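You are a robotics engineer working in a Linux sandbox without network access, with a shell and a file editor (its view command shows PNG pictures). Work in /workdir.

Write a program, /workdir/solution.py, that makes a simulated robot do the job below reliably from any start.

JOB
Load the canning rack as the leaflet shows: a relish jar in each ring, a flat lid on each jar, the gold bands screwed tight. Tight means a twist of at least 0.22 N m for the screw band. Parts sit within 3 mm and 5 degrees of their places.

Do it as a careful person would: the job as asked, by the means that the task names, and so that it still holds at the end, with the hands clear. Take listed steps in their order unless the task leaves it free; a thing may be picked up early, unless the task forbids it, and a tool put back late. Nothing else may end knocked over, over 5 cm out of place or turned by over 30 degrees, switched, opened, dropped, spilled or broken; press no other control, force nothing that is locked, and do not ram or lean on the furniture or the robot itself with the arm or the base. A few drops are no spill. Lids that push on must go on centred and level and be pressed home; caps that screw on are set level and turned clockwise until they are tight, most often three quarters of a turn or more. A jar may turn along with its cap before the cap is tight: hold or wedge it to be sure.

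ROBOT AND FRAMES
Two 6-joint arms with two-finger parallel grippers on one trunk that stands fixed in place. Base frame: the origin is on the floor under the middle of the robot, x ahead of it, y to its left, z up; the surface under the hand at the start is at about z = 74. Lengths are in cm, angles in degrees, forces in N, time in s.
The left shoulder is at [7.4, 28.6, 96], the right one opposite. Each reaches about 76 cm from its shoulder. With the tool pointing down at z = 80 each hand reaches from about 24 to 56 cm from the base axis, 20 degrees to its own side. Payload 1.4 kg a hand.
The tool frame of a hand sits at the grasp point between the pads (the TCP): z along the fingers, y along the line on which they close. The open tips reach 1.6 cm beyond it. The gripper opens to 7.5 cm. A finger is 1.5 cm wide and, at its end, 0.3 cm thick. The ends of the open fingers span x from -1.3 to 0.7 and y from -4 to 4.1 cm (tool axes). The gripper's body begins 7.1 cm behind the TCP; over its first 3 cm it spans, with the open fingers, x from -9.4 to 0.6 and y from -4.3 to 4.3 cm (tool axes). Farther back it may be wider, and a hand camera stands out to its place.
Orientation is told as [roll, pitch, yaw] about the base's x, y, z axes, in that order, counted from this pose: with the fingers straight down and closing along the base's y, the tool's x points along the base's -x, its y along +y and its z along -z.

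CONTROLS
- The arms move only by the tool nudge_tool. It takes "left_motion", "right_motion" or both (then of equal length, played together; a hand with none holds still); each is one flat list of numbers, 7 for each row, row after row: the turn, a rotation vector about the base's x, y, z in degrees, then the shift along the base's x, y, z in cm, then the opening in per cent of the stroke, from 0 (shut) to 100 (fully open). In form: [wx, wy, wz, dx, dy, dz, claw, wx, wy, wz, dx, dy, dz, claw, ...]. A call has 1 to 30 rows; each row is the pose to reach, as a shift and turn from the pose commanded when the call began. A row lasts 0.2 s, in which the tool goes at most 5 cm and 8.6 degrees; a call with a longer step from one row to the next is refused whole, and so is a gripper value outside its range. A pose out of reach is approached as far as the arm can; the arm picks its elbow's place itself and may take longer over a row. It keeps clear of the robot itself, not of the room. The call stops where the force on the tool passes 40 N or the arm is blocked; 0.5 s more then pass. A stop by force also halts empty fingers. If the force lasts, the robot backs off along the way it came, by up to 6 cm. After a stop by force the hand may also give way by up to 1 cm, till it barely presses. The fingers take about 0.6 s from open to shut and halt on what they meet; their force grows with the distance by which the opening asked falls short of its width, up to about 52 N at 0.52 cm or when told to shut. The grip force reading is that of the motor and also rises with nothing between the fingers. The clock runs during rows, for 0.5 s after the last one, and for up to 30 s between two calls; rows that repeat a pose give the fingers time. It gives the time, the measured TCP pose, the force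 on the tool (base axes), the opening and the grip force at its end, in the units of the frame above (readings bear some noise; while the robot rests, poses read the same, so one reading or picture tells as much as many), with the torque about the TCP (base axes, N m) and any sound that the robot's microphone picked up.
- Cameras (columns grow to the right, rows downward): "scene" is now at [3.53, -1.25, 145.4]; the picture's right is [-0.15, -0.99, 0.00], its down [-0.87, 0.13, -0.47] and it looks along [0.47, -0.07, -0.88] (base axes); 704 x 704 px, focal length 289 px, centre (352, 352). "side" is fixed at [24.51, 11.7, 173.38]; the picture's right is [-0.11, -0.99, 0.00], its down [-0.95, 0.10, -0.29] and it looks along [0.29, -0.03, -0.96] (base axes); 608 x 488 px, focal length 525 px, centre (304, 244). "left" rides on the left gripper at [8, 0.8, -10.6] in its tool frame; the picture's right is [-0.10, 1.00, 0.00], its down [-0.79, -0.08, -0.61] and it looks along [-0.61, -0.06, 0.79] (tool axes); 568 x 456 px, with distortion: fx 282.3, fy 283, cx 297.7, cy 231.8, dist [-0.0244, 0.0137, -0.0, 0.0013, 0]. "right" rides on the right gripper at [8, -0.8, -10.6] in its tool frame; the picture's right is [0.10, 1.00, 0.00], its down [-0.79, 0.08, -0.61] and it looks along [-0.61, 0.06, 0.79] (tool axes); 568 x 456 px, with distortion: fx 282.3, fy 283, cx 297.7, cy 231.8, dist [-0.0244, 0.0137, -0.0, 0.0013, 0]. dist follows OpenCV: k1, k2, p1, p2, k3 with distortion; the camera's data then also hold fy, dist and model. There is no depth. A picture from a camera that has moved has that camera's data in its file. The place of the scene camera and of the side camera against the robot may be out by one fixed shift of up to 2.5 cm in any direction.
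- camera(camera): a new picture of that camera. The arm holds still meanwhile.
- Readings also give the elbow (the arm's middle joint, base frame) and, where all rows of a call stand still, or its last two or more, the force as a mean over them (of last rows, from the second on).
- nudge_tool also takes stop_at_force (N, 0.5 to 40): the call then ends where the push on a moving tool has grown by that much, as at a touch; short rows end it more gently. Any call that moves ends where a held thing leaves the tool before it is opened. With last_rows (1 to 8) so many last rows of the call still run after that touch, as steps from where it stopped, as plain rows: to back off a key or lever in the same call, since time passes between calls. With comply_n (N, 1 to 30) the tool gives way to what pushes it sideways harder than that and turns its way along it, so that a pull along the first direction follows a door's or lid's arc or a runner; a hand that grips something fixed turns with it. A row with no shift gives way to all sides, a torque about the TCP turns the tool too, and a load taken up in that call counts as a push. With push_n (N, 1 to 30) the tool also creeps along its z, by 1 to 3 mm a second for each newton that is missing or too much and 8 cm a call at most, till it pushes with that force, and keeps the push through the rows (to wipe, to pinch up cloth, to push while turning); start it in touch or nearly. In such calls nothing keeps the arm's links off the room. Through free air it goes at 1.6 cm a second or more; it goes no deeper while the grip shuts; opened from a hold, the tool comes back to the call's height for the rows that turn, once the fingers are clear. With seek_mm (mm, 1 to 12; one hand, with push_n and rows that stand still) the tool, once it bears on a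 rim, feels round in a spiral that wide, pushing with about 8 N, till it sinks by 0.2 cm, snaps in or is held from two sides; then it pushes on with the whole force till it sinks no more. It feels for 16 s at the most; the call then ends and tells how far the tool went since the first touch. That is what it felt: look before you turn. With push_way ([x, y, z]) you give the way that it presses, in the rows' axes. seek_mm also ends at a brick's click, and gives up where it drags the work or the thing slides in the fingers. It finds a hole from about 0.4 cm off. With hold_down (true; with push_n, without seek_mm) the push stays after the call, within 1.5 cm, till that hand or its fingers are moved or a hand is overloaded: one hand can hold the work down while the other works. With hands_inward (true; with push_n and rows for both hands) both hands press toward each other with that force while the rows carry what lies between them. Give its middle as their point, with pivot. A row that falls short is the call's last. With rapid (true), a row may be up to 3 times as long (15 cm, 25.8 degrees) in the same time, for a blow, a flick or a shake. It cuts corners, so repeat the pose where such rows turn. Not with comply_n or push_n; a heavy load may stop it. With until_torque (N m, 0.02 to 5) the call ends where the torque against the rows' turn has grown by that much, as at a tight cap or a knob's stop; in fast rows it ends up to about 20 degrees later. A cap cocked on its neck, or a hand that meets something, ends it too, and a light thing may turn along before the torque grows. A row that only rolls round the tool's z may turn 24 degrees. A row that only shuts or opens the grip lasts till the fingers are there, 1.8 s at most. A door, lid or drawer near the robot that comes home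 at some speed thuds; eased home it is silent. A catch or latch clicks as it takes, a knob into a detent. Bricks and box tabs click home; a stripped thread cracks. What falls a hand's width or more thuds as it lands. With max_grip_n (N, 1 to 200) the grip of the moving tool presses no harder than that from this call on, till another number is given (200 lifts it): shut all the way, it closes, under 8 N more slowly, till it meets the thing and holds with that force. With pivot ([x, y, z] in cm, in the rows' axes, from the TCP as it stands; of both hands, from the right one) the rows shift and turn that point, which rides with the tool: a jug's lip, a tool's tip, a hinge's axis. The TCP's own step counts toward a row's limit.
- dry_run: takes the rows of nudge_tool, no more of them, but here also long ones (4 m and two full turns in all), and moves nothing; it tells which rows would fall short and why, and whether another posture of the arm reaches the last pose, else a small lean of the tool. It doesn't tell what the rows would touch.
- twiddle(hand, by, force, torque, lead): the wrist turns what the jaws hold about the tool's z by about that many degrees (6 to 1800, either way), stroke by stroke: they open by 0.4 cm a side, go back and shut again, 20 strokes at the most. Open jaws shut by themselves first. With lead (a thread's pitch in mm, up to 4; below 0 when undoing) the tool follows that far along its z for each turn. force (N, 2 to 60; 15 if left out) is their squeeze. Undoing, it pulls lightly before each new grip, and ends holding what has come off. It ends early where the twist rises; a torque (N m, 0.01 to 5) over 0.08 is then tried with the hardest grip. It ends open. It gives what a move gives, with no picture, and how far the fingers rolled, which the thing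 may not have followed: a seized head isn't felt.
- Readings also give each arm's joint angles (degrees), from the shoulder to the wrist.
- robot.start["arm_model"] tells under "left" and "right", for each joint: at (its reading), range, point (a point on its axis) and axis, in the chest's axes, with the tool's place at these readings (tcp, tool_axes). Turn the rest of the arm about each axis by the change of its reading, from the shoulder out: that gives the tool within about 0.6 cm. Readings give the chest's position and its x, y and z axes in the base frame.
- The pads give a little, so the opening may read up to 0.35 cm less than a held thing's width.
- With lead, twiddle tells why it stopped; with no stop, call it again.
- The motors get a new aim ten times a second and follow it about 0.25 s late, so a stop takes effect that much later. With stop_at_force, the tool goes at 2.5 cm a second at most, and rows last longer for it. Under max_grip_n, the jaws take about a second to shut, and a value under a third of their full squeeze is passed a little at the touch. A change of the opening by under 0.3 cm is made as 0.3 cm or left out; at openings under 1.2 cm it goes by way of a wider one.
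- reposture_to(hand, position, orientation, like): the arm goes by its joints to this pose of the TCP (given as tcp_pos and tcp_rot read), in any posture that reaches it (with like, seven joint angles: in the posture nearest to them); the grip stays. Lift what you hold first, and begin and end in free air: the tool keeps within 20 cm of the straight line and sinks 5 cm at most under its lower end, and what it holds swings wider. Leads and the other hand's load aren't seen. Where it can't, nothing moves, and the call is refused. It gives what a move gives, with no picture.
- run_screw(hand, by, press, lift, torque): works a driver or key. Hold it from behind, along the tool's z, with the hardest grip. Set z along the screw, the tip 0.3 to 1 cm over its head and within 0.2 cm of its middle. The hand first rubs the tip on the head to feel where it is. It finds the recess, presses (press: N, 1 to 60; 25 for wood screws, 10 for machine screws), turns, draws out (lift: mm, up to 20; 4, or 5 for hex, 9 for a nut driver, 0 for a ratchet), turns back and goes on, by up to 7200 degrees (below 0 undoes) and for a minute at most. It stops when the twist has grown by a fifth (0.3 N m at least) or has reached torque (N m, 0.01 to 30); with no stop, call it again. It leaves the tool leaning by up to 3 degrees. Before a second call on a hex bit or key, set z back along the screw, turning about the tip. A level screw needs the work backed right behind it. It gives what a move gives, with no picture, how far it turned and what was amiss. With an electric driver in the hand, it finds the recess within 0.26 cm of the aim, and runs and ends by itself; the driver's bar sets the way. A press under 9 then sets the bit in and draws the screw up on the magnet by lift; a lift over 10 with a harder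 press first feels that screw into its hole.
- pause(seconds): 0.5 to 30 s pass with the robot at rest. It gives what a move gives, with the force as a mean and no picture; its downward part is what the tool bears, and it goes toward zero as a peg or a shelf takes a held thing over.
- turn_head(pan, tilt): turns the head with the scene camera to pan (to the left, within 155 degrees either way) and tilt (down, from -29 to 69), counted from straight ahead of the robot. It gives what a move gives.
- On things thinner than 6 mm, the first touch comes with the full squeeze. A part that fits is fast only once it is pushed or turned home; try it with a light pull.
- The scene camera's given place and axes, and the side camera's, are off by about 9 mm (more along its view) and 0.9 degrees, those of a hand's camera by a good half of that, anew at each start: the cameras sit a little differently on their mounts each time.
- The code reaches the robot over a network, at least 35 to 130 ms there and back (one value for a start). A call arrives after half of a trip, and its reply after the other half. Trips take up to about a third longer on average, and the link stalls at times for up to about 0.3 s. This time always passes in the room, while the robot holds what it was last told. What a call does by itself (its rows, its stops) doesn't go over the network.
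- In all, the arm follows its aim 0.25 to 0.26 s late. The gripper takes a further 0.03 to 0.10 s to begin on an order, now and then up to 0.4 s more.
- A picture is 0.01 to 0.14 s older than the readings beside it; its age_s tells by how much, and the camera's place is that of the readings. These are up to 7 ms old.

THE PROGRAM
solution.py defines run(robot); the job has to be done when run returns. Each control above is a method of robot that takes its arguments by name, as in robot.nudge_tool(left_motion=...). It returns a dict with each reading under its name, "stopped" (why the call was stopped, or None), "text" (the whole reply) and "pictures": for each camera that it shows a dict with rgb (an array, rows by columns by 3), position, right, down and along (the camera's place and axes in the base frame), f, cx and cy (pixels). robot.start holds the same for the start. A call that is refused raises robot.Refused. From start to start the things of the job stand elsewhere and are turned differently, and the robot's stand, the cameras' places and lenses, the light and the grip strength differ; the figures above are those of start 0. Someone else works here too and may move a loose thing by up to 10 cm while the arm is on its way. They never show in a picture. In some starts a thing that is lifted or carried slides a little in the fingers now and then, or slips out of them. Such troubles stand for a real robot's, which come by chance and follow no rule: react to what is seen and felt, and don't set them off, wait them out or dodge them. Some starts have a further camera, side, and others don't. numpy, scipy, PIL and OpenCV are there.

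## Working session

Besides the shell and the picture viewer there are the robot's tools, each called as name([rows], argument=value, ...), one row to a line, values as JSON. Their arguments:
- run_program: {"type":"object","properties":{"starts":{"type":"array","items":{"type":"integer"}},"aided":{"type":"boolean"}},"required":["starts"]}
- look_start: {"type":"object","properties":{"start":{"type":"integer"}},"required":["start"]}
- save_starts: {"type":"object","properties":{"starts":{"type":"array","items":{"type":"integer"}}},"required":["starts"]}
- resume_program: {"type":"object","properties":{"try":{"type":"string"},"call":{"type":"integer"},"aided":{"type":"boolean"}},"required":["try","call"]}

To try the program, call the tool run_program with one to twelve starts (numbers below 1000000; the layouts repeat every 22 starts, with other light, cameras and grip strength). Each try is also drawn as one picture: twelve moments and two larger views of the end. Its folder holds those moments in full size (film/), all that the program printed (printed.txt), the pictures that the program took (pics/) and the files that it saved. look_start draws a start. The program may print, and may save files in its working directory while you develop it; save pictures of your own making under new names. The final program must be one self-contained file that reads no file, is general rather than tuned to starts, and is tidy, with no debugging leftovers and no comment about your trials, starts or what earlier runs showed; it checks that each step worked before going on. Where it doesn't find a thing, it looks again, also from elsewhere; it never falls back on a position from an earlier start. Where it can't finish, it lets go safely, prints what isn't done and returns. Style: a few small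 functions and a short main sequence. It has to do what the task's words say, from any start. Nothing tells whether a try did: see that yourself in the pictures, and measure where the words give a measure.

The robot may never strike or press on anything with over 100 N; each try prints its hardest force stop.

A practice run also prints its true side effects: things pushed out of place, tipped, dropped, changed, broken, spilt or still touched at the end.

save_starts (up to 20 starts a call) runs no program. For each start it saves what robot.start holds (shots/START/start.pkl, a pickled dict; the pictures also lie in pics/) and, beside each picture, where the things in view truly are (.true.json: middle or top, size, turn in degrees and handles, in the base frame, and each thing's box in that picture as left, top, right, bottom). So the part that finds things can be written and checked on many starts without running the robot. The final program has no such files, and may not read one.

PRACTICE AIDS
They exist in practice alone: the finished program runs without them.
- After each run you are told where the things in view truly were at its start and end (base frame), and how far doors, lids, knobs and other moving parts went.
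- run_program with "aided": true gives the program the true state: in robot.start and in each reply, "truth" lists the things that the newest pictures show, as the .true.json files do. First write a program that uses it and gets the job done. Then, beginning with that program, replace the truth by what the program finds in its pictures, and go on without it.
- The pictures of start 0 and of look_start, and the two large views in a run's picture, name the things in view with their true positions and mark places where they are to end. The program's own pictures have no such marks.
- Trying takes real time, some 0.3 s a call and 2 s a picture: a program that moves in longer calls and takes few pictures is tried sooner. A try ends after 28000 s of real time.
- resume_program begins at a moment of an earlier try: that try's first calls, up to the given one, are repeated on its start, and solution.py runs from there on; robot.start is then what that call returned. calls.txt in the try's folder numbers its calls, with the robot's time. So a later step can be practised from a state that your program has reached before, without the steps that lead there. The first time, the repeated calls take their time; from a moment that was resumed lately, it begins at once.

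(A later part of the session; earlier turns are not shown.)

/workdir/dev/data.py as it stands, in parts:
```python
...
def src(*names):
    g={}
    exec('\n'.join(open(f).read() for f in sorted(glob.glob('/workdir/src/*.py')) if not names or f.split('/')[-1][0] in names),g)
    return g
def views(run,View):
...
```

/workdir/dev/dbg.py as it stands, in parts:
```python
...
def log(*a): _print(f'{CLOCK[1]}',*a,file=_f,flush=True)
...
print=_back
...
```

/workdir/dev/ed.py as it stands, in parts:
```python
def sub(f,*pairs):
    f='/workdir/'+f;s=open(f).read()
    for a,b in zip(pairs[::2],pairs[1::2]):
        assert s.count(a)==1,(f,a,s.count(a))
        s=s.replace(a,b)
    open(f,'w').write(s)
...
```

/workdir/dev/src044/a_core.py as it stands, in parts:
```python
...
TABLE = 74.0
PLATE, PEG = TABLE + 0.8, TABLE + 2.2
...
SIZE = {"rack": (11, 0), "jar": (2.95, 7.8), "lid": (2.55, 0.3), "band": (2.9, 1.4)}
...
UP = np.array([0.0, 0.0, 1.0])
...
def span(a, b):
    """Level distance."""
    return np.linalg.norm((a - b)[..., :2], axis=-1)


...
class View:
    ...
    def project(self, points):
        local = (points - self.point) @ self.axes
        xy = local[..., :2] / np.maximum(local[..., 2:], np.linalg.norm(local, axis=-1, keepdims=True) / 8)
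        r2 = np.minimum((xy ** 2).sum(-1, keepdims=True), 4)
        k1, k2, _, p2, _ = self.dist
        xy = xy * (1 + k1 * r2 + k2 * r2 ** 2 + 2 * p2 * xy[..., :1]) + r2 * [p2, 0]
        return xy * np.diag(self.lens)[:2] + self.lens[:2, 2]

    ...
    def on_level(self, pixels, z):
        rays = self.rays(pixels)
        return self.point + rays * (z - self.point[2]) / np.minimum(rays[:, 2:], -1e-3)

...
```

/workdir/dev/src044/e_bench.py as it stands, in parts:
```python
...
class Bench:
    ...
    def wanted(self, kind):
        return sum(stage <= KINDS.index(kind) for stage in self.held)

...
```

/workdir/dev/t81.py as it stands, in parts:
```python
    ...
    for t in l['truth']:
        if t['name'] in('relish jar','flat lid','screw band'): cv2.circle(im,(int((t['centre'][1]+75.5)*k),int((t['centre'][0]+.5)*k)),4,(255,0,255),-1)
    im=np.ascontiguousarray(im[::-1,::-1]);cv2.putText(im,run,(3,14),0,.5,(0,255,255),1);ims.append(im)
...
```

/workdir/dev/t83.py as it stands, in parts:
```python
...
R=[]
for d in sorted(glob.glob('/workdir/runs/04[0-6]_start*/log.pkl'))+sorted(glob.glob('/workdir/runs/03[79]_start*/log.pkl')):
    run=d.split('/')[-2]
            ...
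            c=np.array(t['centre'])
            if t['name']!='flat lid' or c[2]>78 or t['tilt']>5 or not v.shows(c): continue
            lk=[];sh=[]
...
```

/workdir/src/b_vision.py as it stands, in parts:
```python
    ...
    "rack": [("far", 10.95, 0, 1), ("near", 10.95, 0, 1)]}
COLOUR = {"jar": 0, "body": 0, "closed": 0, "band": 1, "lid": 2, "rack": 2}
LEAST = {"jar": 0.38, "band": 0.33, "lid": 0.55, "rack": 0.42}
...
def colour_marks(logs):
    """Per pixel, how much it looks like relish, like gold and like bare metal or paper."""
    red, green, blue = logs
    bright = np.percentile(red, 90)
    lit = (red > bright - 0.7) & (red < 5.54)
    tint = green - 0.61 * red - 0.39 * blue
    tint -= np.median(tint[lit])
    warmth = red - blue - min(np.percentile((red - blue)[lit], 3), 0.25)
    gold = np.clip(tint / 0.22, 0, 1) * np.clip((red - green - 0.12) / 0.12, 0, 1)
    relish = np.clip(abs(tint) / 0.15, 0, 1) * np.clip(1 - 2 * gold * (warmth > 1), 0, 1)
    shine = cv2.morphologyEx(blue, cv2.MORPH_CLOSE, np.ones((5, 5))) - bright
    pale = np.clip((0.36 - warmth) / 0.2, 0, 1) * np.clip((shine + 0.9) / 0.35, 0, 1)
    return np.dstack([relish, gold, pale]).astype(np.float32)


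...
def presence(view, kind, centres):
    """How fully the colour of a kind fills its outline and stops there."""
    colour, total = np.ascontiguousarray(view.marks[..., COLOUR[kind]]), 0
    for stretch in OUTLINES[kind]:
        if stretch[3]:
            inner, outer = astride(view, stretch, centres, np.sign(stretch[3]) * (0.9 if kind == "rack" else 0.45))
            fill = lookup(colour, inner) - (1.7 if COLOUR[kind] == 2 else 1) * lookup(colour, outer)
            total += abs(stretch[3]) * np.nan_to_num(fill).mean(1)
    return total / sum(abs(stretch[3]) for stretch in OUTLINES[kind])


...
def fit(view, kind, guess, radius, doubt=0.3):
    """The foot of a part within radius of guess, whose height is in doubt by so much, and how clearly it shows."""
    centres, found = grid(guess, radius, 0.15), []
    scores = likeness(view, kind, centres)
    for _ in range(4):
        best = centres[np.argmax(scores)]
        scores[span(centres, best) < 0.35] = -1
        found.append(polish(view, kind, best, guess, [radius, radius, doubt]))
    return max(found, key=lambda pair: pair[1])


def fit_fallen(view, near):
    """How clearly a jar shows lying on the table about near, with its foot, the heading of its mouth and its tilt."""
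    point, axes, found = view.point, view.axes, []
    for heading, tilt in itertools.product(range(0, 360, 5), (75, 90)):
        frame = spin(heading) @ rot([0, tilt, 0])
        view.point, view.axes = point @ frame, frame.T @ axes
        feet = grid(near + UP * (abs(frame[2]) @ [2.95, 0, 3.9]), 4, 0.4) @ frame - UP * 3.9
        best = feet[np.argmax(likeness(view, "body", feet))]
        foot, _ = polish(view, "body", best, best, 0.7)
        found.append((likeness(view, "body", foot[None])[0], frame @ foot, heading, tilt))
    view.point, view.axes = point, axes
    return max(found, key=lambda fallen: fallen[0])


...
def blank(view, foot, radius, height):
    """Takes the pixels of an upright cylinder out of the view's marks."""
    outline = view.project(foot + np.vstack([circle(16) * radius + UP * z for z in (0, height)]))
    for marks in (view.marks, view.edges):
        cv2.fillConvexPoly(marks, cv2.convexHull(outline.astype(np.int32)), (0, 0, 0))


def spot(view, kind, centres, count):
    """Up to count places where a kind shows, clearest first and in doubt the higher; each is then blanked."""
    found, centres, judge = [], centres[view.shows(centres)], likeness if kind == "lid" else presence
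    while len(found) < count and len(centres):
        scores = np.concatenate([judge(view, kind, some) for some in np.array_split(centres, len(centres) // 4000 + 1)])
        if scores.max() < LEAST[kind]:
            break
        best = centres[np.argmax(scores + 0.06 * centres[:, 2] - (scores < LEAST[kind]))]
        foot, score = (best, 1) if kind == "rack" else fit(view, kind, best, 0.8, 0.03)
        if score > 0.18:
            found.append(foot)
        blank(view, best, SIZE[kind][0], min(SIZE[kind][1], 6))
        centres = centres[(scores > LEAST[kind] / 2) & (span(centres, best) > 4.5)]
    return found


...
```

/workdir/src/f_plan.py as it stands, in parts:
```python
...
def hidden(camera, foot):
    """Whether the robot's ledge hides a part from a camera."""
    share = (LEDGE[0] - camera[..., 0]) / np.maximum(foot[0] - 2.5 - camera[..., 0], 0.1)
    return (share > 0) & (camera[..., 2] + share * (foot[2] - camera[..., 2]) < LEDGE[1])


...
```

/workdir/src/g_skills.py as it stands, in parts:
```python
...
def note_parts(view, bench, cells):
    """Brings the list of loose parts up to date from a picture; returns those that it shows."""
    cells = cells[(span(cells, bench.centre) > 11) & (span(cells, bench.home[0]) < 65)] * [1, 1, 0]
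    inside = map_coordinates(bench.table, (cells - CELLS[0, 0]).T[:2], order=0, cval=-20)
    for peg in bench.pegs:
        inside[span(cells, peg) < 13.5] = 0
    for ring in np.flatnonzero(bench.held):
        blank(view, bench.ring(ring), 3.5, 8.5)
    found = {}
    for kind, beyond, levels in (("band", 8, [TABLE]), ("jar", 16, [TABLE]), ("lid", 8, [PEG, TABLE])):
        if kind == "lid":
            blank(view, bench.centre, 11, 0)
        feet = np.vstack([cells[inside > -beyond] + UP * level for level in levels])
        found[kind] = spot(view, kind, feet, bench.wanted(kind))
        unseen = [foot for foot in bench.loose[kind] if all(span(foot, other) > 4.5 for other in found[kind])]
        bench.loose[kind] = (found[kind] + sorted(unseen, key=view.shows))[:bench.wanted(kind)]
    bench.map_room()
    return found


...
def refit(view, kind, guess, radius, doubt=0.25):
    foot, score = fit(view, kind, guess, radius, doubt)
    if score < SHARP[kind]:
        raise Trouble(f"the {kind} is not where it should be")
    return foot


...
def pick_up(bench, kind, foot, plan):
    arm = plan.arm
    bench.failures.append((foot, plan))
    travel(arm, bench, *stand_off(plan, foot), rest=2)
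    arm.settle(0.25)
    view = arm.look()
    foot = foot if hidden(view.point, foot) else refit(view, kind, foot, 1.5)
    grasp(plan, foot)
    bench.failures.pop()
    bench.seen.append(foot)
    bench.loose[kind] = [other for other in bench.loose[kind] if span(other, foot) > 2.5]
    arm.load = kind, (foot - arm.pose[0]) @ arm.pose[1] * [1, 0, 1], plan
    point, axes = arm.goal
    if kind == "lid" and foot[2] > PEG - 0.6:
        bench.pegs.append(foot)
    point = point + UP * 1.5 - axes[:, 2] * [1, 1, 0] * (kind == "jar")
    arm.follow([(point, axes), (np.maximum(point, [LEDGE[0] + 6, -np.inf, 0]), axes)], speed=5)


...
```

View /workdir/view/a.png

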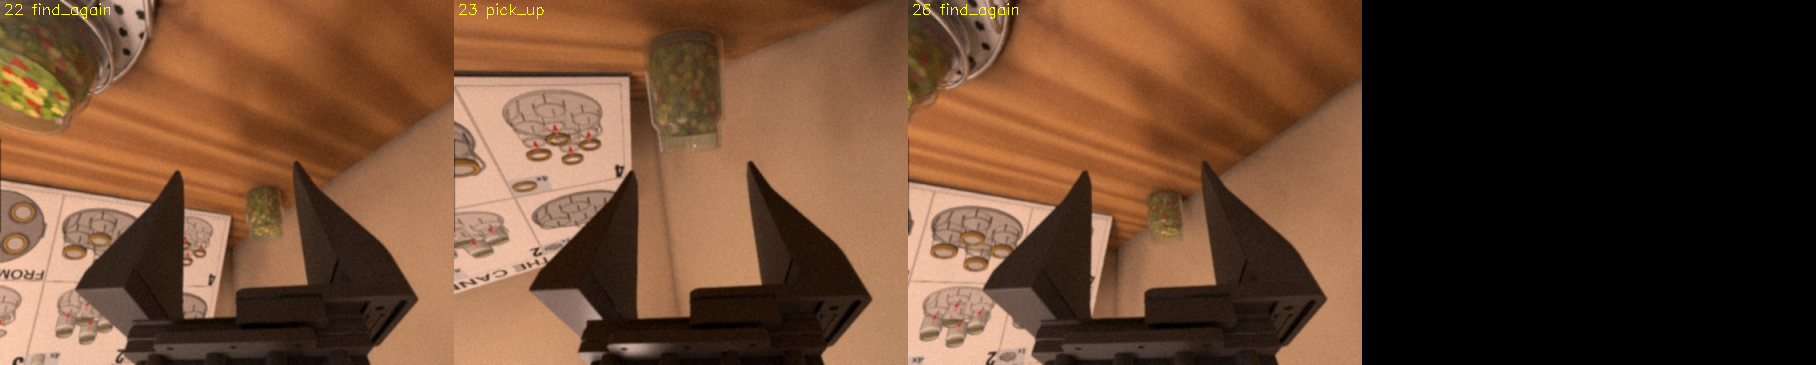

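```bash
cd /workdir; grep -a -n "NEXT band\| plan \|TROUBLE\|started\|SEATED\|SLIDE\|over: held" runs/046_start95/out.txt | awk -F: '$1>130' | cut -c1-200 | head -70; cat dev/t53.py
```

```text
139:224  SEATED  jar [ 0.08 -0.12  0.  ] y-83 t0 lid [ 0.  0. -0.] y77 t0 rack [38.5 35. ] -90
141:224 NEXT band [46.05 12.09 74.  ] l p20 h-24 c0.0 ring 2
143:227  plan l p20 h-25 c0.0 -> l p20 h74 c3.9
149:236    over: held [0.63 0.13 1.7 ] target-ring [ 0.14 -0.16  6.7 ]
192:281 TROUBLE the band does not go over the neck of its jar @ ['work', 'load_next', 'seat_band', 'start_band']
204:301 NEXT band [47.99  1.26 74.  ] l p20 h-34 c0.0 ring 2
206:304  plan l p20 h-36 c0.0 -> l p20 h74 c3.9
212:311    over: held [0.65 0.08 1.56] target-ring [ 0.04 -0.24  6.7 ]
267:367 TROUBLE the band does not go over the neck of its jar @ ['work', 'load_next', 'seat_band', 'start_band']
279:387 NEXT band [56.16 45.69 74.  ] l p20 h-3 c0.2 ring 2
281:390  plan l p20 h-3 c0.2 -> l p20 h74 c3.9
287:400    over: held [0.4  0.11 1.8 ] target-ring [ 0.05 -0.37  6.7 ]
340:454 TROUBLE the band does not go over the neck of its jar @ ['work', 'load_next', 'seat_band', 'start_band']
352:474 NEXT band [56.23 45.74 74.  ] l p20 h-3 c0.2 ring 2
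354:477  plan l p20 h-3 c0.2 -> l p20 h74 c3.9
360:486    over: held [0.36 0.11 1.78] target-ring [ 0.07 -0.37  6.7 ]
407:539 TROUBLE the band does not go over the neck of its jar @ ['work', 'load_next', 'seat_band', 'start_band']
419:559 NEXT band [56.2 45.7 74. ] l p20 h-3 c0.2 ring 2
421:562  plan l p20 h-3 c0.2 -> l p20 h74 c3.9
427:571    over: held [0.47 0.09 1.69] target-ring [ 0.08 -0.33  6.7 ]
480:631 TROUBLE the band does not go over the neck of its jar @ ['work', 'load_next', 'seat_band', 'start_band']
492:651 NEXT band [56.   45.66 74.  ] l p20 h-3 c0.2 ring 2
494:654  plan l p20 h-3 c0.2 -> l p20 h74 c3.9
500:664    over: held [0.52 0.11 1.74] target-ring [ 0.   -0.33  6.7 ]
541:708 TROUBLE the band does not go over the neck of its jar @ ['work', 'load_next', 'seat_band', 'start_band']
553:728 NEXT band [56.11 45.67 74.  ] l p20 h-3 c0.2 ring 2
555:731  plan l p20 h-3 c0.2 -> l p20 h74 c3.9
561:741    over: held [0.49 0.14 1.83] target-ring [-0.02 -0.25  6.7 ]
567:747    started lag-0.71  jar [-0.18 -0.22  0.  ] y76 t1 lid [ 0.  0. -0.] y3 t1 band [0.1 0.  0.5] y-3 t1 rack [38.5 35. ] -90
577:773  SEATED  jar [ 0.22 -0.12  0.  ] y-132 t0 lid [ 0.  -0.1 -0. ] y155 t0 band [0. 0. 0.] y58 t0 rack [38.5 35. ] -90
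579:773 NEXT band [57.19 17.61 74.  ] l p25 h-4 c0.4 ring 3
581:776  plan l p20 h-15 c0.0 -> l p20 h88 c3.9
587:786    over: held [0.55 0.11 1.65] target-ring [-0.14 -0.17  6.7 ]
595:793    started lag-0.78  jar [-0.08 -0.18  0.  ] y82 t0 lid [ 0.  0. -0.] y28 t0 band [0.  0.  0.5] y-177 t1 rack [38.5 35. ] -90
605:818  SEATED  jar [ 0.12 -0.18  0.  ] y-126 t0 lid [-0.1  0.  -0. ] y179 t0 band [0. 0. 0.] y-117 t0 rack [38.5 35. ] -90
607:818 NEXT band [57.25 31.52 74.  ] l p20 h82 c1.9 ring 0
609:821  plan l p20 h82 c1.6 -> l p20 h107 c3.8
615:833    over: held [0.46 0.12 1.77] target-ring [ 0.   -0.04  6.7 ]
621:839    started lag-0.46  jar [-0.02  0.02  0.  ] y10 t0 lid [ 0.1 -0.1 -0. ] y84 t0 band [ 0.  -0.1  0.9] y45 t0 rack [38.5 35. ] -90
631:864  SEATED  jar [-0.22 -0.08  0.  ] y85 t0 lid [ 0.1  0.  -0. ] y158 t0 band [0. 0. 0.] y45 t0 rack [38.5 35. ] -90
633:864 NEXT band [61.94  0.92 74.  ] l p35 h-27 c2.2 ring 1
635:867  plan l p35 h-29 c1.5 -> l p35 h-21 c8.4
641:876    over: held [0.68 0.09 1.68] target-ring [ 0.11 -0.17  6.7 ]
647:883    started lag-0.53  jar [-0.22 -0.22  0.  ] y-81 t0 lid [-0.1  0.  -0. ] y78 t0 band [-0.1  0.   0.8] y-67 t2 rack [38.5 35. ] -90
667:938  SEATED  jar [0.18 0.08 0.  ] y101 t0 lid [ 0.  0. -0.] y-100 t0 band [0. 0. 0.] y24 t0 rack [38.5 35. ] -90
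669:938 SLIDE l p10 h358 c-141.7 0 [40.89 34.18 74.63] 88 -> [39.81 32.75 74.63] -22
676:955 SLIDE l p20 h430 c-155.2 180 [39.62 32.65 74.77] -20 -> [36.95 33.23 74.77] -140
683:971 SLIDE l p10 h314 c-91.9 180 [37.54 33.19 74.79] -136 -> [38.03 32.99 74.79] -203
690:985 SLIDE l p20 h429 c-164.6 180 [37.36 32.99 74.73] 159 -> [38.42 33.01 74.73] 39
697:1000 SLIDE l p10 h314 c-91.8 0 [37.75 34.27 74.77] 44 -> [38.01 32.92 74.77] -23
704:1015 SLIDE l p20 h431 c-164.5 180 [37.93 32.67 74.74] -19 -> [38.05 33.22 74.74] -139
711:1031 SLIDE l p10 h314 c-91.8 180 [38.2  33.13 74.78] -136 -> [37.99 32.99 74.78] -203
718:1046 SLIDE l p20 h430 c-164.6 180 [37.37 32.88 74.77] 160 -> [38.41 33.08 74.77] 40
725:1063 SLIDE l p0 h315 c-100.2 0 [37.95 34.1  74.78] 45 -> [38.01 32.8  74.78] -30
732:1078 SLIDE l p20 h62 c-164.6 0 [37.28 32.96 74.77] -28 -> [38.47 33.03 74.77] -148
770:1150 SLIDE l p0 h128 c-120.3 180 [37.23 34.18 74.76] -142 -> [38.5  32.23 74.76] -232
795:1202 SLIDE l p20 h402 c-125.0 0 [38.06 32.25 74.77] 132 -> [37.96 33.49 74.77] 42
802:1219 SLIDE l p0 h317 c-100.4 0 [38.23 33.27 74.8 ] 47 -> [37.96 32.95 74.8 ] -28
809:1234 SLIDE l p20 h64 c-45.2 0 [37.35 33.02 74.8 ] -26 -> [38.42 32.99 74.8 ] -56
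838:1292 SLIDE l p20 h40 c-84.0 0 [37.43 32.94 74.71] -50 -> [38.37 29.75 74.71] 10
862:1342 SLIDE l p20 h273 c-114.9 0 [37.64 31.18 74.74] 3 -> [41.73 35.01 74.74] 88
import sys,re,glob
for f in sorted(glob.glob(f'/workdir/runs/{sys.argv[1]}_*/out.txt')):
    o='';band=False
    for l in open(f):
        if ' plan ' in l: p=l.split('->')[1].strip()
        b=re.search(r'band \[(.*?)\] y\S+ t(\d+)',l)
        if 'lined' in l and b: o+=f"\n  {p} lined [{' '.join(b[1].split())}] t{b[2]}:"
        if 'felt' in l and b: o+=f" {l.split()[2][3:]}({','.join(b[1].split())})"
    print(f.split('/')[-2],o)
```

```bash
cd /workdir; python3 dev/t53.py 046 | cut -c1-170 | head -120; sed -n 143,160p runs/046_start95/out.txt | cut -c1-200
```

```text
046_start100 
046_start102 
  l p40 h21 c6.1 lined [-0.4 0. 2.] t0: -0.30(-0.4,0.,1.3) -0.32(-0.4,0.,1.3) -0.32(-0.4,-0.1,1.3) -0.32(-0.3,-0.1,1.3) -0.32(-0.2,-0.2,1.2)
  l p40 h21 c6.1 lined [-0.3 -0.2 1.8] t0: -0.03(-0.3,-0.1,1.3) 0.01(-0.3,-0.1,1.3) 0.02(-0.3,-0.2,1.3) 0.02(-0.3,-0.1,1.2) -0.12(-0.2,0.2,1.1)
  l p40 h21 c6.1 lined [-0.3 0.3 1.7] t0: 0.01(-0.3,0.3,1.1) -0.01(-0.2,0.1,1.1) 0.01(-0.3,0.1,1.1) 0.00(-0.3,0.1,1.1) -0.02(-0.3,0.,1.1)
  l p40 h21 c6.1 lined [-0.3 0.1 1.7] t0: 0.02(-0.4,0.1,1.1) 0.03(-0.3,0.1,1.1) 0.02(-0.2,0.1,1.1) 0.02(-0.2,0.1,1.1) 0.04(-0.3,-0.1,1.1)
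  l p35 h11 c6.4 lined [-0.2 -0.1 1.8] t1: -0.17(-0.2,-0.1,1.3) -0.18(-0.1,-0.1,1.3) -0.18(-0.1,-0.1,1.3) -0.18(-0.1,-0.2,1.3) -0.31(-0.1,-0.1,1.1)
  l p35 h11 c6.4 lined [-0.3 -0.1 1.3] t0: -0.02(-0.2,-0.1,1.1) -0.02(-0.2,-0.1,1.1) -0.02(-0.1,-0.1,1.1) -0.59(0.,0.,0.5)
  l p40 h45 c5.3 lined [-0.1 -0.1 1.8] t0: 0.04(0.1,-0.1,1.5) 0.10(0.2,-0.1,1.5) -0.53(0.,-0.1,0.8)
  r p25 h94 c4.9 lined [0. 0.1 1.9] t1: -0.70(0.,0.,0.6)
  r p40 h92 c6.5 lined [-0.1 0.3 1.7] t1: -0.04(-0.1,0.2,1.2) -0.06(-0.1,0.2,1.2) -0.06(-0.1,0.1,1.2) -0.67(0.,0.1,0.6)
046_start106 
046_start107 
  r p40 h78 c6.4 lined [0.1 0. 1.7] t0: -0.73(0.1,0.,0.6)
  r p35 h88 c5.7 lined [0. -0.1 1.9] t1: -0.70(0.,-0.1,0.6)
  r p20 h79 c4.3 lined [0. 0.1 1.8] t1: -0.45(0.,-0.1,0.8) -0.69(0.,0.,0.5)
  r p20 h101 c4.0 lined [-0.2 0.1 1.7] t0: 0.05(0.1,0.2,1.3) 0.05(0.1,0.2,1.3) 0.03(0.1,0.1,1.2) 0.03(0.1,0.1,1.2) 0.03(0.2,0.1,1.2)
  r p20 h101 c4.0 lined [0.1 0. 1.7] t0: -0.04(0.2,0.1,1.3) -0.05(0.2,0.1,1.3) -0.05(0.2,0.1,1.3) -0.07(0.2,0.1,1.2) -0.05(0.2,0.1,1.3)
  r p20 h101 c4.0 lined [0.2 0.1 1.9] t1: -0.01(0.2,0.1,1.3) -0.01(0.2,0.1,1.3) -0.03(0.1,0.1,1.2) -0.04(0.1,0.2,1.2) -0.04(0.2,0.1,1.2)
  r p20 h101 c4.0 lined [0. 0.1 1.6] t1: -0.12(0.,0.1,1.2) -0.12(0.,0.1,1.2) -0.12(0.1,0.1,1.2) -0.11(0.1,0.1,1.2) -0.10(0.2,0.,1.2)
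  r p20 h101 c4.0 lined [0. 0. 1.8] t0: 0.06(0.2,0.1,1.3) 0.05(0.2,0.1,1.2) 0.03(0.1,0.1,1.2) 0.04(0.1,0.1,1.2) 0.03(0.1,0.1,1.2)
  r p20 h101 c4.0 lined [0. 0. 1.7] t1: -0.03(0.1,0.2,1.2) -0.04(0.1,0.2,1.2) -0.05(0.1,0.2,1.2) -0.04(0.1,0.1,1.2) -0.04(0.1,0.2,1.2)
  r p20 h101 c4.0 lined [0.1 0.1 1.8] t0: -0.07(0.2,0.1,1.2) -0.06(0.2,0.,1.3) -0.05(0.2,0.,1.2) -0.05(0.1,0.,1.2) -0.06(0.2,0.,1.2)
  r p20 h101 c4.0 lined [0. 0. 1.6] t0: -0.73(0.1,0.1,0.5)
046_start91 
046_start94 
  r p45 h83 c6.7 lined [-0.2 -0.1 1.7] t1: -0.09(-0.2,-0.1,1.3) -0.09(-0.2,-0.1,1.3) -0.83(0.,0.,0.5)
  r p20 h73 c4.7 lined [0. 0.1 1.7] t0: -0.11(0.,0.1,1.2) -0.14(0.,0.2,1.2) -0.77(0.,0.1,0.5)
  r p20 h103 c4.0 lined [-0.1 0.3 1.6] t1: 0.21(-0.1,0.3,1.3) 0.20(-0.1,0.3,1.3) 0.20(-0.1,0.3,1.3) 0.20(-0.1,0.3,1.3) 0.20(0.,0.3,1.3)
  r p20 h103 c4.0 lined [-0.1 0.2 1.7] t0: 0.02(-0.1,0.1,1.2) 0.01(-0.1,0.1,1.3) 0.01(-0.2,0.1,1.2) -0.14(-0.2,0.,1.1) -0.69(0.,0.,0.5)
  r p35 h92 c5.9 lined [-0.1 0. 1.7] t0: -0.07(-0.1,0.2,1.2) -0.04(-0.1,0.3,1.3) -0.04(-0.1,0.3,1.3) -0.06(-0.1,0.3,1.3) -0.06(-0.1,0.3,1.3)
  r p35 h92 c5.9 lined [-0.2 0.1 1.7] t0: -0.08(0.,0.2,1.2) -0.04(-0.1,0.1,1.3) -0.08(-0.1,0.1,1.2) -0.71(0.1,0.1,0.6)
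046_start95 
  l p20 h74 c3.9 lined [0.2 0.2 1.6] t0: 0.14(0.3,0.2,1.2) 0.10(0.3,0.2,1.2) 0.09(0.3,0.3,1.2) 0.09(0.4,0.3,1.2) 0.10(0.4,0.2,1.2)
  l p20 h74 c3.9 lined [0.2 0.2 1.9] t0: 0.01(0.4,0.1,1.2) 0.00(0.4,0.1,1.2) 0.01(0.4,0.1,1.3) 0.01(0.3,0.1,1.2) -0.01(0.4,0.,1.2)
  l p20 h74 c3.9 lined [0.2 0. 1.8] t1: 0.09(0.3,0.1,1.2) 0.07(0.3,0.1,1.2) 0.06(0.3,0.1,1.2) 0.06(0.3,0.,1.2) 0.06(0.3,0.1,1.2)
  l p20 h74 c3.9 lined [0.1 0.1 1.6] t1: 0.08(0.3,0.1,1.2) 0.06(0.3,0.1,1.2) 0.06(0.3,0.1,1.2) 0.08(0.3,0.,1.2) 0.09(0.3,0.1,1.2)
  l p20 h74 c3.9 lined [0.1 0.1 1.8] t0: -0.09(0.1,0.1,1.2) -0.10(0.1,0.1,1.2) -0.10(0.2,0.,1.2) -0.10(0.2,0.,1.2) -0.11(0.2,0.,1.2)
  l p20 h74 c3.9 lined [0.3 0.2 1.7] t0: 0.07(0.2,0.2,1.2) 0.07(0.2,0.2,1.2) 0.08(0.2,0.2,1.2) 0.07(0.3,0.1,1.2) 0.08(0.3,0.,1.2)
  l p20 h74 c3.9 lined [0.2 0.1 1.7] t0: 0.07(0.,0.2,1.2) 0.05(0.1,0.2,1.2) 0.03(0.1,0.1,1.2) 0.05(0.1,0.1,1.2) 0.05(0.1,0.1,1.2)
  l p20 h74 c3.9 lined [0.1 0.2 1.7] t1: 0.04(0.4,0.2,1.3) 0.03(0.4,0.2,1.3) 0.06(0.4,0.2,1.3) 0.07(0.4,0.1,1.3) 0.06(0.5,0.1,1.3)
  l p20 h74 c3.9 lined [0.1 0.3 1.5] t0: 0.08(0.2,0.3,1.2) 0.08(0.2,0.3,1.2) 0.09(0.3,0.3,1.2) 0.09(0.2,0.3,1.2) 0.09(0.2,0.3,1.2)
  l p20 h74 c3.9 lined [0.1 0.2 1.5] t1: -0.00(0.1,0.2,1.2) -0.00(0.1,0.2,1.2) -0.04(0.1,0.1,1.2) -0.05(0.2,0.1,1.2) -0.04(0.2,0.1,1.2)
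  l p20 h74 c3.9 lined [0.1 0. 1.8] t1: 0.11(0.4,0.2,1.3) 0.10(0.4,0.3,1.3) 0.09(0.4,0.3,1.3) 0.08(0.4,0.2,1.3) 0.08(0.4,0.2,1.2)
  l p20 h74 c3.9 lined [0.1 0.2 1.6] t1: 0.04(0.1,0.2,1.2) 0.03(0.1,0.2,1.2) 0.02(0.1,0.2,1.2) 0.03(0.1,0.2,1.2) 0.04(0.1,0.2,1.2)
  l p20 h74 c3.9 lined [0.1 0.1 1.7] t0: 0.03(0.1,0.1,1.2) 0.03(0.1,0.1,1.2) 0.04(0.1,0.1,1.2) 0.03(0.1,0.1,1.2) 0.02(0.1,0.1,1.2)
  l p20 h74 c3.9 lined [0.1 0.3 1.8] t1: 0.03(0.1,0.2,1.2) 0.03(0.1,0.1,1.2) 0.02(0.1,0.1,1.2) 0.02(0.2,0.1,1.2) 0.02(0.2,0.1,1.2)
  l p20 h74 c3.9 lined [0.1 0.1 1.7] t1: 0.00(0.3,0.,1.3) -0.02(0.3,0.1,1.2) -0.02(0.3,0.,1.2) -0.03(0.3,-0.1,1.2) -0.03(0.3,0.,1.2)
  l p20 h74 c3.9 lined [0.1 0.2 1.6] t1: 0.12(0.2,0.2,1.2) 0.12(0.2,0.2,1.2) 0.13(0.2,0.2,1.2) 0.12(0.2,0.2,1.2) 0.14(0.2,0.2,1.2)
  l p20 h74 c3.9 lined [0.2 0.1 1.7] t1: 0.01(0.3,0.1,1.2) -0.01(0.2,0.1,1.2) -0.03(0.3,0.1,1.2) 0.00(0.2,0.1,1.2) -0.02(0.2,0.1,1.2)
  l p20 h74 c3.9 lined [0.2 0.1 1.8] t0: 0.02(0.2,0.2,1.2) 0.03(0.2,0.2,1.2) 0.02(0.2,0.2,1.2) 0.01(0.3,0.1,1.2) 0.03(0.3,0.1,1.2)
  l p20 h74 c3.9 lined [0.1 0.2 1.7] t0: 0.04(0.3,0.,1.3) 0.03(0.2,0.1,1.2) 0.02(0.3,0.,1.2) 0.05(0.3,0.1,1.3) 0.05(0.3,0.1,1.3)
  l p20 h74 c3.9 lined [0.1 0.1 1.8] t1: -0.03(0.,0.1,1.2) -0.02(0.1,0.1,1.2) -0.03(0.1,0.1,1.2) -0.03(0.2,0.1,1.2) -0.04(0.2,0.,1.2)
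  l p20 h74 c3.9 lined [0.2 0.1 1.7] t1: 0.03(0.3,0.,1.2) 0.02(0.3,0.1,1.2) 0.02(0.3,0.2,1.2) -0.01(0.3,0.1,1.2) -0.01(0.3,0.,1.2)
  l p20 h74 c3.9 lined [0.1 0.1 1.7] t1: 0.08(0.3,0.1,1.2) 0.08(0.3,0.1,1.3) 0.05(0.3,0.1,1.2) 0.05(0.3,0.1,1.2) 0.06(0.2,0.1,1.2)
  l p20 h74 c3.9 lined [0.1 0.1 1.7] t1: -0.00(0.1,0.1,1.2) -0.01(0.1,0.,1.2) -0.01(0.1,0.,1.2) 0.00(0.1,0.,1.2) -0.00(0.1,0.,1.2)
  l p20 h74 c3.9 lined [0.2 0.1 1.7] t1: 0.04(0.2,0.1,1.2) 0.05(0.2,0.1,1.2) 0.04(0.2,0.2,1.2) 0.05(0.2,0.2,1.2) 0.05(0.2,0.1,1.2)
  l p20 h74 c3.9 lined [0.1 0. 1.7] t1: -0.71(0.1,0.,0.5)
  l p20 h88 c3.9 lined [0.1 0. 1.8] t0: -0.78(0.,0.,0.5)
  l p20 h107 c3.8 lined [0. 0. 1.8] t0: -0.46(0.,-0.1,0.9)
  l p35 h-21 c8.4 lined [0.1 0. 1.7] t0: -0.53(-0.1,0.,0.8)
046_start98 
  r p35 h72 c6.2 lined [0.1 0. 1.9] t0: -0.52(-0.1,-0.1,0.7)
  l p35 h18 c6.2 lined [0. 0.1 1.6] t0: -0.26(-0.1,0.1,1.1) -0.83(0.,0.,0.5)
  r p20 h93 c4.0 lined [-0.1 -0.3 1.8] t1: -0.19(-0.1,-0.3,1.3) -0.20(-0.1,-0.3,1.3) -0.19(-0.1,-0.3,1.3) -0.19(-0.1,-0.4,1.3) -0.20(0.,-0.5,1.3)
  r p20 h93 c4.0 lined [0.1 -0.2 1.9] t0: -0.61(-0.1,-0.1,0.8)
  l p30 h43 c4.5 lined [0. 0.1 1.8] t1: -0.68(0.,0.,0.5)
227  plan l p20 h-25 c0.0 -> l p20 h74 c3.9
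229    fit#61 band moved [ 0.09  0.17 -0.05] s0.94 err [ 1.78 -0.98 -0.06] t0
233    shut w5.71 trim[-0.06 -0.05  0.11]
236    sight#62 True err [ 2.28 -0.65  0.02] -1.8
236    fit#62 lid moved [ 0.14 -0.16 -0.01] s0.75 err [ 2.14 -0.83  0.01] t0
236    relish 0.04
236    over: held [0.63 0.13 1.7 ] target-ring [ 0.14 -0.16  6.7 ]
236    line_up lag-0.24
241    fit#63 band moved [ 0.03  0.   -0.01] s0.74 err [ 2.16 -0.87 -0.  ] t0
241    fit#63 body moved [ 0.07 -0.02 -0.08] s0.57 err [ 2.21 -0.75 -0.06] t0
245    fit#64 band moved [ 0.02 -0.08  0.06] s0.73 err [ 2.15 -1.    0.09] t0
245    fit#64 body moved [ 0.02 -0.12 -0.06] s0.58 err [ 2.22 -0.86 -0.04] t0
245    lined  jar [ 0.12 -0.22  0.  ] y72 t0 lid [ 0.   0.1 -0. ] y4 t0 band [0.2 0.2 1.6] y169 t0 rack [38.5 35. ] -90
247    felt lag0.14 r0.06 p4.1  jar [ 0.12 -0.22  0.  ] y72 t0 lid [ 0.   0.1 -0. ] y3 t0 band [0.3 0.2 1.2] y169 t0 rack [38.5 35. ] -90
248    felt lag0.10 r0.18 p4.2  jar [ 0.12 -0.22  0.  ] y72 t0 lid [ 0.   0.1 -0. ] y3 t0 band [0.3 0.2 1.2] y169 t0 rack [38.5 35. ] -90
249    felt lag0.09 r0.3 p4.2  jar [ 0.12 -0.22  0.  ] y72 t0 lid [ 0.   0.1 -0. ] y3 t0 band [0.3 0.3 1.2] y169 t1 rack [38.5 35. ] -90
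250    felt lag0.09 r0.42 p4.2  jar [ 0.12 -0.22  0.  ] y72 t0 lid [ 0.1  0.1 -0. ] y3 t0 band [0.4 0.3 1.2] y169 t0 rack [38.5 35. ] -90
251    felt lag0.10 r0.54 p4.1  jar [ 0.12 -0.22  0.  ] y72 t0 lid [ 0.1  0.  -0. ] y3 t0 band [0.4 0.2 1.2] y169 t0 rack [38.5 35. ] -90
```

```bash
cd /workdir; grep -n "marks" src/c_rack.py | head; cat dev/resume.py; grep -n "spot\|presence\|likeness\|def fit\|fit=" dev/mock.py | cut -c1-220; cat dev/t82.py
```

```text
3:# ---------------------------------------------------------------- the rack and the fingers as landmarks
96:def handle_marks(view, centre, yaw):
# usage: resume.py RUN:CALL [RUN:CALL ...] [extra.py ...]
import sys,pickle,base64,zlib,subprocess
S=[]
for a in sys.argv[1:]:
    if ':' in a:
        run,call=a.split(':');s=pickle.load(open(f'/workdir/runs/{run}/states.pkl','rb'));print(list(s));S.append((int(call),pickle.loads(s[int(call)])))
open('/tmp/res.py','w').write(f"""
import base64,zlib
def prepare(head,arms):
    S=pickle.loads(zlib.decompress(base64.b64decode({base64.b64encode(zlib.compress(pickle.dumps(S)))!r})))
    call,(head.error,A,B)=min(S,key=lambda s:sum(np.linalg.norm(a.read[0]-d['read'][0]) for a,d in zip(arms,s[1][1])))
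    for a,d in zip(arms,A): a.__dict__.update(d)
    b=Bench.__new__(Bench);b.__dict__.update(B);CLOCK[1]=call;STATE.update(bench=b,head=head,arms=arms,call=call)
    if 'experiment' in globals(): experiment(head,arms,b)
    return b
"""+''.join(open(f).read() for f in sys.argv[1:] if ':' not in f))
subprocess.run('sh /workdir/dev/build.sh /tmp/res.py',shell=True)
80:    def fit(v,kind,guess,radius,doubt=.3):
83:    def spot(v,kind,cells,count):
94:    G.update(uncovered=lambda v,m:not any(q['kind']=='lid' and span(w.foot(q),m)<2 for q in w.parts),wind_up=lambda a:w.tw[a.name]*6,lag=lambda a:-.7 if a.press>0 else max(0,TABLE-w.hold[a.name][0]['foot'][2]) if w.ho
95:    for n in('way_to_slide','free_spot'):
97:            r=globals()[n](*a);w.events.append('relay' if n=='free_spot' else f'slide{r[0].arm.name[0]}{r[0].pitch}({span(r[2][0].centre,r[2][-1].centre):.0f},{r[2][-1].yaw-r[2][0].yaw:.0f})');return r
from data import *
globals().update(src())
def grey(v,lo,w0):
    red,green,blue=v.logs;bright=np.percentile(red,90);lit=(red>bright-.7)&(red<5.54)
    warmth=red-blue-min(np.percentile((red-blue)[lit],3),.25)
    shine=cv2.morphologyEx(blue,cv2.MORPH_CLOSE,np.ones((5,5)))-bright
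    return np.clip((w0-warmth)/.2,0,1)*np.clip((shine+lo)/.35,0,1)
F0=FIELD[::3]+UP*PLATE;R={}
runs=sorted(glob.glob('/workdir/runs/04[2356]_start*'))+sorted(glob.glob('/workdir/runs/036_start*'))+['/030_start47']
for d in runs:
    L=views(d.split('/')[-1],View);l=L[0];v=l['view'];c=[np.array(t['centre']) for t in l['truth'] if 'rack' in t['name']][0]*[1,1,0]+UP*PLATE
    F=F0[v.shows(F0)];far=span(F,c)>8;o=''
    for k in((.9,.36),(1.25,.36),(1.5,.36),(1.5,.45)):
        v.marks[...,2]=grey(v,*k);q=np.concatenate([presence(v,'rack',f) for f in np.array_split(F,6)])
        R.setdefault(k,[]).append((q[~far].max(),q[far].max()));o+=f'  {q[~far].max():.2f} {q[far].max():.2f} {(F[~far][np.argmax(q[~far])]-c)[:2]}'
    if R[.9,.36][-1][0]<.8: print(d[-11:],o)
for k,r in R.items(): r=np.array(r);print(k,np.percentile(r[:,0],[0,5,50]),np.percentile(r[:,1],[50,95,100]))
```

```bash
cd /workdir; cp -r src dev/src046; cd dev; python3 - <<'E'
from ed import *
sub('src/b_vision.py',
'"lid": 2, "rack": 2}','"lid": 2, "rack": 3}',
'"""Per pixel, how much it looks like relish, like gold and like bare metal or paper."""','"""Per pixel, how much it looks like relish, like gold, like bright metal and like any bare metal."""',
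'''    return np.dstack([relish, gold, pale]).astype(np.float32)''','''    grey = np.clip((0.45 - warmth) / 0.2, 0, 1) * np.clip((shine + 1.5) / 0.35, 0, 1)
    return np.dstack([relish, gold, pale, grey]).astype(np.float32)''',
'(1.7 if COLOUR[kind] == 2 else 1)','(1.7 if kind in ("lid", "rack") else 1)',
'cv2.convexHull(outline.astype(np.int32)), (0, 0, 0))','cv2.convexHull(outline.astype(np.int32)), 0)',
'''def fit_fallen(view, near):''','''def fit_loose(view, kind, guess, radius):
    """The same for a loose part. A lid may lie on its peg or on the table, which shows only from close by."""
    if kind != "lid":
        return fit(view, kind, guess, radius, 0.03)
    high, low = (fit(view, kind, view.on_level(view.project(guess), z)[0], radius, 0.03) for z in (PEG, TABLE))
    return low if low[1] > high[1] + np.interp(np.linalg.norm(guess - view.point), [30, 45], [0, 0.2]) else high


def fit_fallen(view, near):''',
'"""Up to count places where a kind shows, clearest first and in doubt the higher; each is then blanked."""','"""Up to count places where a kind shows, clearest first; each is then blanked."""',
'''        best = centres[np.argmax(scores + 0.06 * centres[:, 2] - (scores < LEAST[kind]))]
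        foot, score = (best, 1) if kind == "rack" else fit(view, kind, best, 0.8, 0.03)
''','''        best = centres[np.argmax(scores)]
        foot, score = (best, 1) if kind == "rack" else fit_loose(view, kind, best, 0.8)
''')
sub('src/g_skills.py',
'''    for kind, beyond, levels in (("band", 8, [TABLE]), ("jar", 16, [TABLE]), ("lid", 8, [PEG, TABLE])):''','''    for kind, beyond, level in (("band", 8, TABLE), ("jar", 16, TABLE), ("lid", 8, PEG)):''',
'''        feet = np.vstack([cells[inside > -beyond] + UP * level for level in levels])
        found[kind] = spot(view, kind, feet, bench.wanted(kind))
''','''        found[kind] = spot(view, kind, cells[inside > -beyond] + UP * level, bench.wanted(kind))
''',
'''    foot = foot if hidden(view.point, foot) else refit(view, kind, foot, 1.5)
''','''    if not hidden(view.point, foot):
        foot = refit(view, kind, fit_loose(view, kind, foot, 1.8)[0], 0.5)
''')
E
cat > t84.py <<'E'
from data import *
globals().update(src())
R=[]
for d in sorted(glob.glob('/workdir/runs/04[0-6]_start*/log.pkl')):
    run=d.split('/')[-2]
    if int(run[-1])%2!=int(sys.argv[1]): continue
    for i,l in enumerate(views(run,View)):
        if l['tag']!='pick_up' or not l['fits']: continue
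        v=l['view'];kind,guess,radius,doubt,foot,score=l['fits'][0]
        a,s=fit_loose(v,kind,guess,1.8);b,s2=fit(v,kind,a,.5,.25)
        T=[t for t in l['truth'] if t['name']=={'jar':'relish jar','lid':'flat lid','band':'screw band'}[kind]]
        t=min(T,key=lambda t:span(np.array(t['centre']),foot)) if T else None
        z=t and t['centre'][2]-SIZE[kind][1]/2
        if np.linalg.norm(b-foot)>.12 or s2<score-.05 or (kind=='lid' and t and z<75.5): print(run,i,kind,'guess',guess,'old',foot,round(score,2),'new',b,round(s2,2),'true z',z,flush=True)
        R.append(np.linalg.norm(b-foot))
print(len(R),np.percentile(R,[50,90,99]))
E
(python3 t84.py 0 > /tmp/t84a.txt 2>&1 &) ; (python3 t84.py 1 > /tmp/t84b.txt 2>&1 &) ; sleep 1
```

```text
(no output)
```

```bash
cd /workdir; cat dev/lay.py | head -30; ls shots | tr '\n' ' '; echo; for r in runs/*_start12 runs/*_start34 runs/*_start56 runs/*_start100; do echo $r; grep -a "NEXT jar \[\(7[5-9]\|8\)" -A7 $r/out.txt | cut -c1-160 | head -24; done 2>/dev/null | head -120; for s in 95 102 107 94; do grep -a "NEXT band" runs/046_start$s/out.txt | cut -c1-100 | uniq | head -12; done
```

```text
import pickle, json, glob, numpy as np
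def truth(s):
    T=[]
    for f in glob.glob(f'/workdir/shots/{s}/pics/*.true.json'):
        for t in json.load(open(f))['things']:
            if not any(u['name']==t['name'] and np.allclose(u['centre'],t['centre'],atol=.3) for u in T): T.append(t)
    return T
if __name__=='__main__':
  for s in range(24):
    st=pickle.load(open(f'/workdir/shots/{s}/start.pkl','rb'))
    T=truth(s)
    print('==',s,list(st['pictures']),st['left_tcp_pos'],st['right_tcp_pos'],st['head pan, tilt'], st['pictures']['scene']['position'])
    for n in sorted(set(t['name'] for t in T)):
        L=[t for t in T if t['name']==n]
        print('  ',n,L[0].get('size'),[t['centre'] for t in L],L[0].get('yaw'))
0 1 10 11 12 13 14 15 16 17 18 19 2 20 21 22 23 24 25 26 27 28 29 3 30 31 32 33 34 35 36 37 38 39 4 5 6 7 8 9 
runs/006_start12
runs/016_start12
runs/*_start34
runs/042_start56
89 NEXT jar [79.67 13.97 74.  ] lN p72 h-12 c11.9 ring 1
92  note#26  j(80,15)1.5 [1, 4, 4]
92  plan lN p72 h-12 c12.2 -> None
94    fit#27 jar moved [-0.25 -0.09  0.34] s0.32 err [-0.11  1.37  0.34] t0
96    shut w5.02 trim[0. 0. 0.]
97  SETDOWN [57. 18. 74.] -13.240519915187205
107 STEP [1, 0, 1, 1]
107 NEXT jar [57. 18. 74.] l p20 h-13 c0.0 ring 1
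runs/046_start100
79 NEXT jar [79.17 13.23 74.  ] lN p68 h-13 c8.1 ring 1
82  note#22  j(80,15)1.4 [1, 4, 4]
82  plan l p68 h-12 c12.1 -> None
85    fit#23 jar moved [-0.01 -0.14  0.12] s0.34 err [-0.15  1.24  0.12] t0
90 TROUBLE the left hand has no proper hold (width 0.0 cm) @ ['work', 'load_next', 'pick_up', 'grasp', 'shut']
97    sight#24 True err [-0.23  0.51 -0.09] 0.6
97   rings [1, 0, 1, 1] [0.58 0.35 0.38] [0.19 0.07 0.11] [0.58 0.26 0.29] [0.6  0.37 0.24]
99  note#25  j(81,16)0.9 l(25,-3)1.0 l(31,-9)1.2 l(25,-15)1.3 l(19,-9)1.0 b(29,-26)1.8 b(38,-16)1.5 b(51,-21)1.6 b(55,-32)1.7 [1, 4, 4]
--
99 NEXT jar [81.41 16.46 74.  ] l p72 h-10 c15.2 ring 1
102  note#26  j(82,18)1.0 [1, 4, 4]
102 TROUBLE the left hand cannot get at the jar @ ['work', 'load_next', 'plan_for']
109    sight#27 True err [-0.21  0.5  -0.08] 0.6
109   rings [1, 0, 1, 1] [0.58 0.37 0.36] [0.17 0.11 0.11] [0.59 0.38 0.33] [0.54 0.17 0.2 ]
111  note#28  j(81,16)1.1 l(25,-3)1.0 l(31,-9)1.2 l(25,-15)1.3 l(19,-9)1.0 b(29,-26)1.8 b(38,-16)1.5 b(51,-21)1.6 b(55,-32)1.7 [1, 4, 4]
111 RECOVERED [1, 0, 1, 1]
111 STEP [1, 0, 1, 1]
111 NEXT jar [81.24 16.4  74.  ] l p72 h-10 c15.1 ring 1
114  note#29  j(82,18)1.1 [1, 4, 4]
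114 TROUBLE the left hand cannot get at the jar @ ['work', 'load_next', 'plan_for']
121    sight#30 True err [-0.2   0.51 -0.08] 0.6
121   rings [1, 0, 1, 1] [0.58 0.36 0.38] [0.18 0.11 0.1 ] [0.6  0.39 0.33] [0.54 0.18 0.18]
123  note#31  j(81,16)1.0 l(25,-3)1.0 l(31,-9)1.2 l(25,-15)1.3 l(19,-9)1.0 b(29,-26)1.8 b(38,-16)1.5 b(51,-21)1.6 b(55,-32)1.8 [1, 4, 4]
123 RECOVERED [1, 0, 1, 1]
224 NEXT band [46.05 12.09 74.  ] l p20 h-24 c0.0 ring 2
301 NEXT band [47.99  1.26 74.  ] l p20 h-34 c0.0 ring 2
387 NEXT band [56.16 45.69 74.  ] l p20 h-3 c0.2 ring 2
474 NEXT band [56.23 45.74 74.  ] l p20 h-3 c0.2 ring 2
559 NEXT band [56.2 45.7 74. ] l p20 h-3 c0.2 ring 2
651 NEXT band [56.   45.66 74.  ] l p20 h-3 c0.2 ring 2
728 NEXT band [56.11 45.67 74.  ] l p20 h-3 c0.2 ring 2
773 NEXT band [57.19 17.61 74.  ] l p25 h-4 c0.4 ring 3
818 NEXT band [57.25 31.52 74.  ] l p20 h82 c1.9 ring 0
864 NEXT band [61.94  0.92 74.  ] l p35 h-27 c2.2 ring 1
217 NEXT band [36.53 -4.66 74.  ] l p40 h-49 c1.0 ring 2
305 NEXT band [58.73 25.39 74.  ] l p40 h-5 c1.0 ring 2
389 NEXT band [ 49.37 -10.7   74.  ] l p40 h-3 c1.5 ring 3
441 NEXT band [ 51.08 -23.25  74.  ] r p25 h9 c0.2 ring 1
497 NEXT band [ 60.74 -29.99  74.  ] r p40 h0 c1.0 ring 0
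205 NEXT band [39.88 10.92 74.  ] r p40 h50 c1.0 ring 3
265 NEXT band [ 41.96 -24.66  74.  ] r p35 h8 c0.8 ring 0
318 NEXT band [ 40.44 -38.27  74.  ] r p20 h-14 c0.0 ring 2
367 NEXT band [ 50.   -42.55  74.  ] r p20 h-46 c0.4 ring 1
446 NEXT band [38.39 11.31 74.  ] r p20 h52 c0.0 ring 1
285 NEXT band [ 42.76 -44.61  74.  ] r p40 h-22 c1.0 ring 3
349 NEXT band [ 43.3 -24.5  74. ] r p20 h8 c0.0 ring 2
409 NEXT band [ 28.82 -30.39  74.  ] r p20 h-81 c1.0 ring 1
480 NEXT band [ 61.75 -14.15  74.  ] r p35 h36 c3.5 ring 0
```

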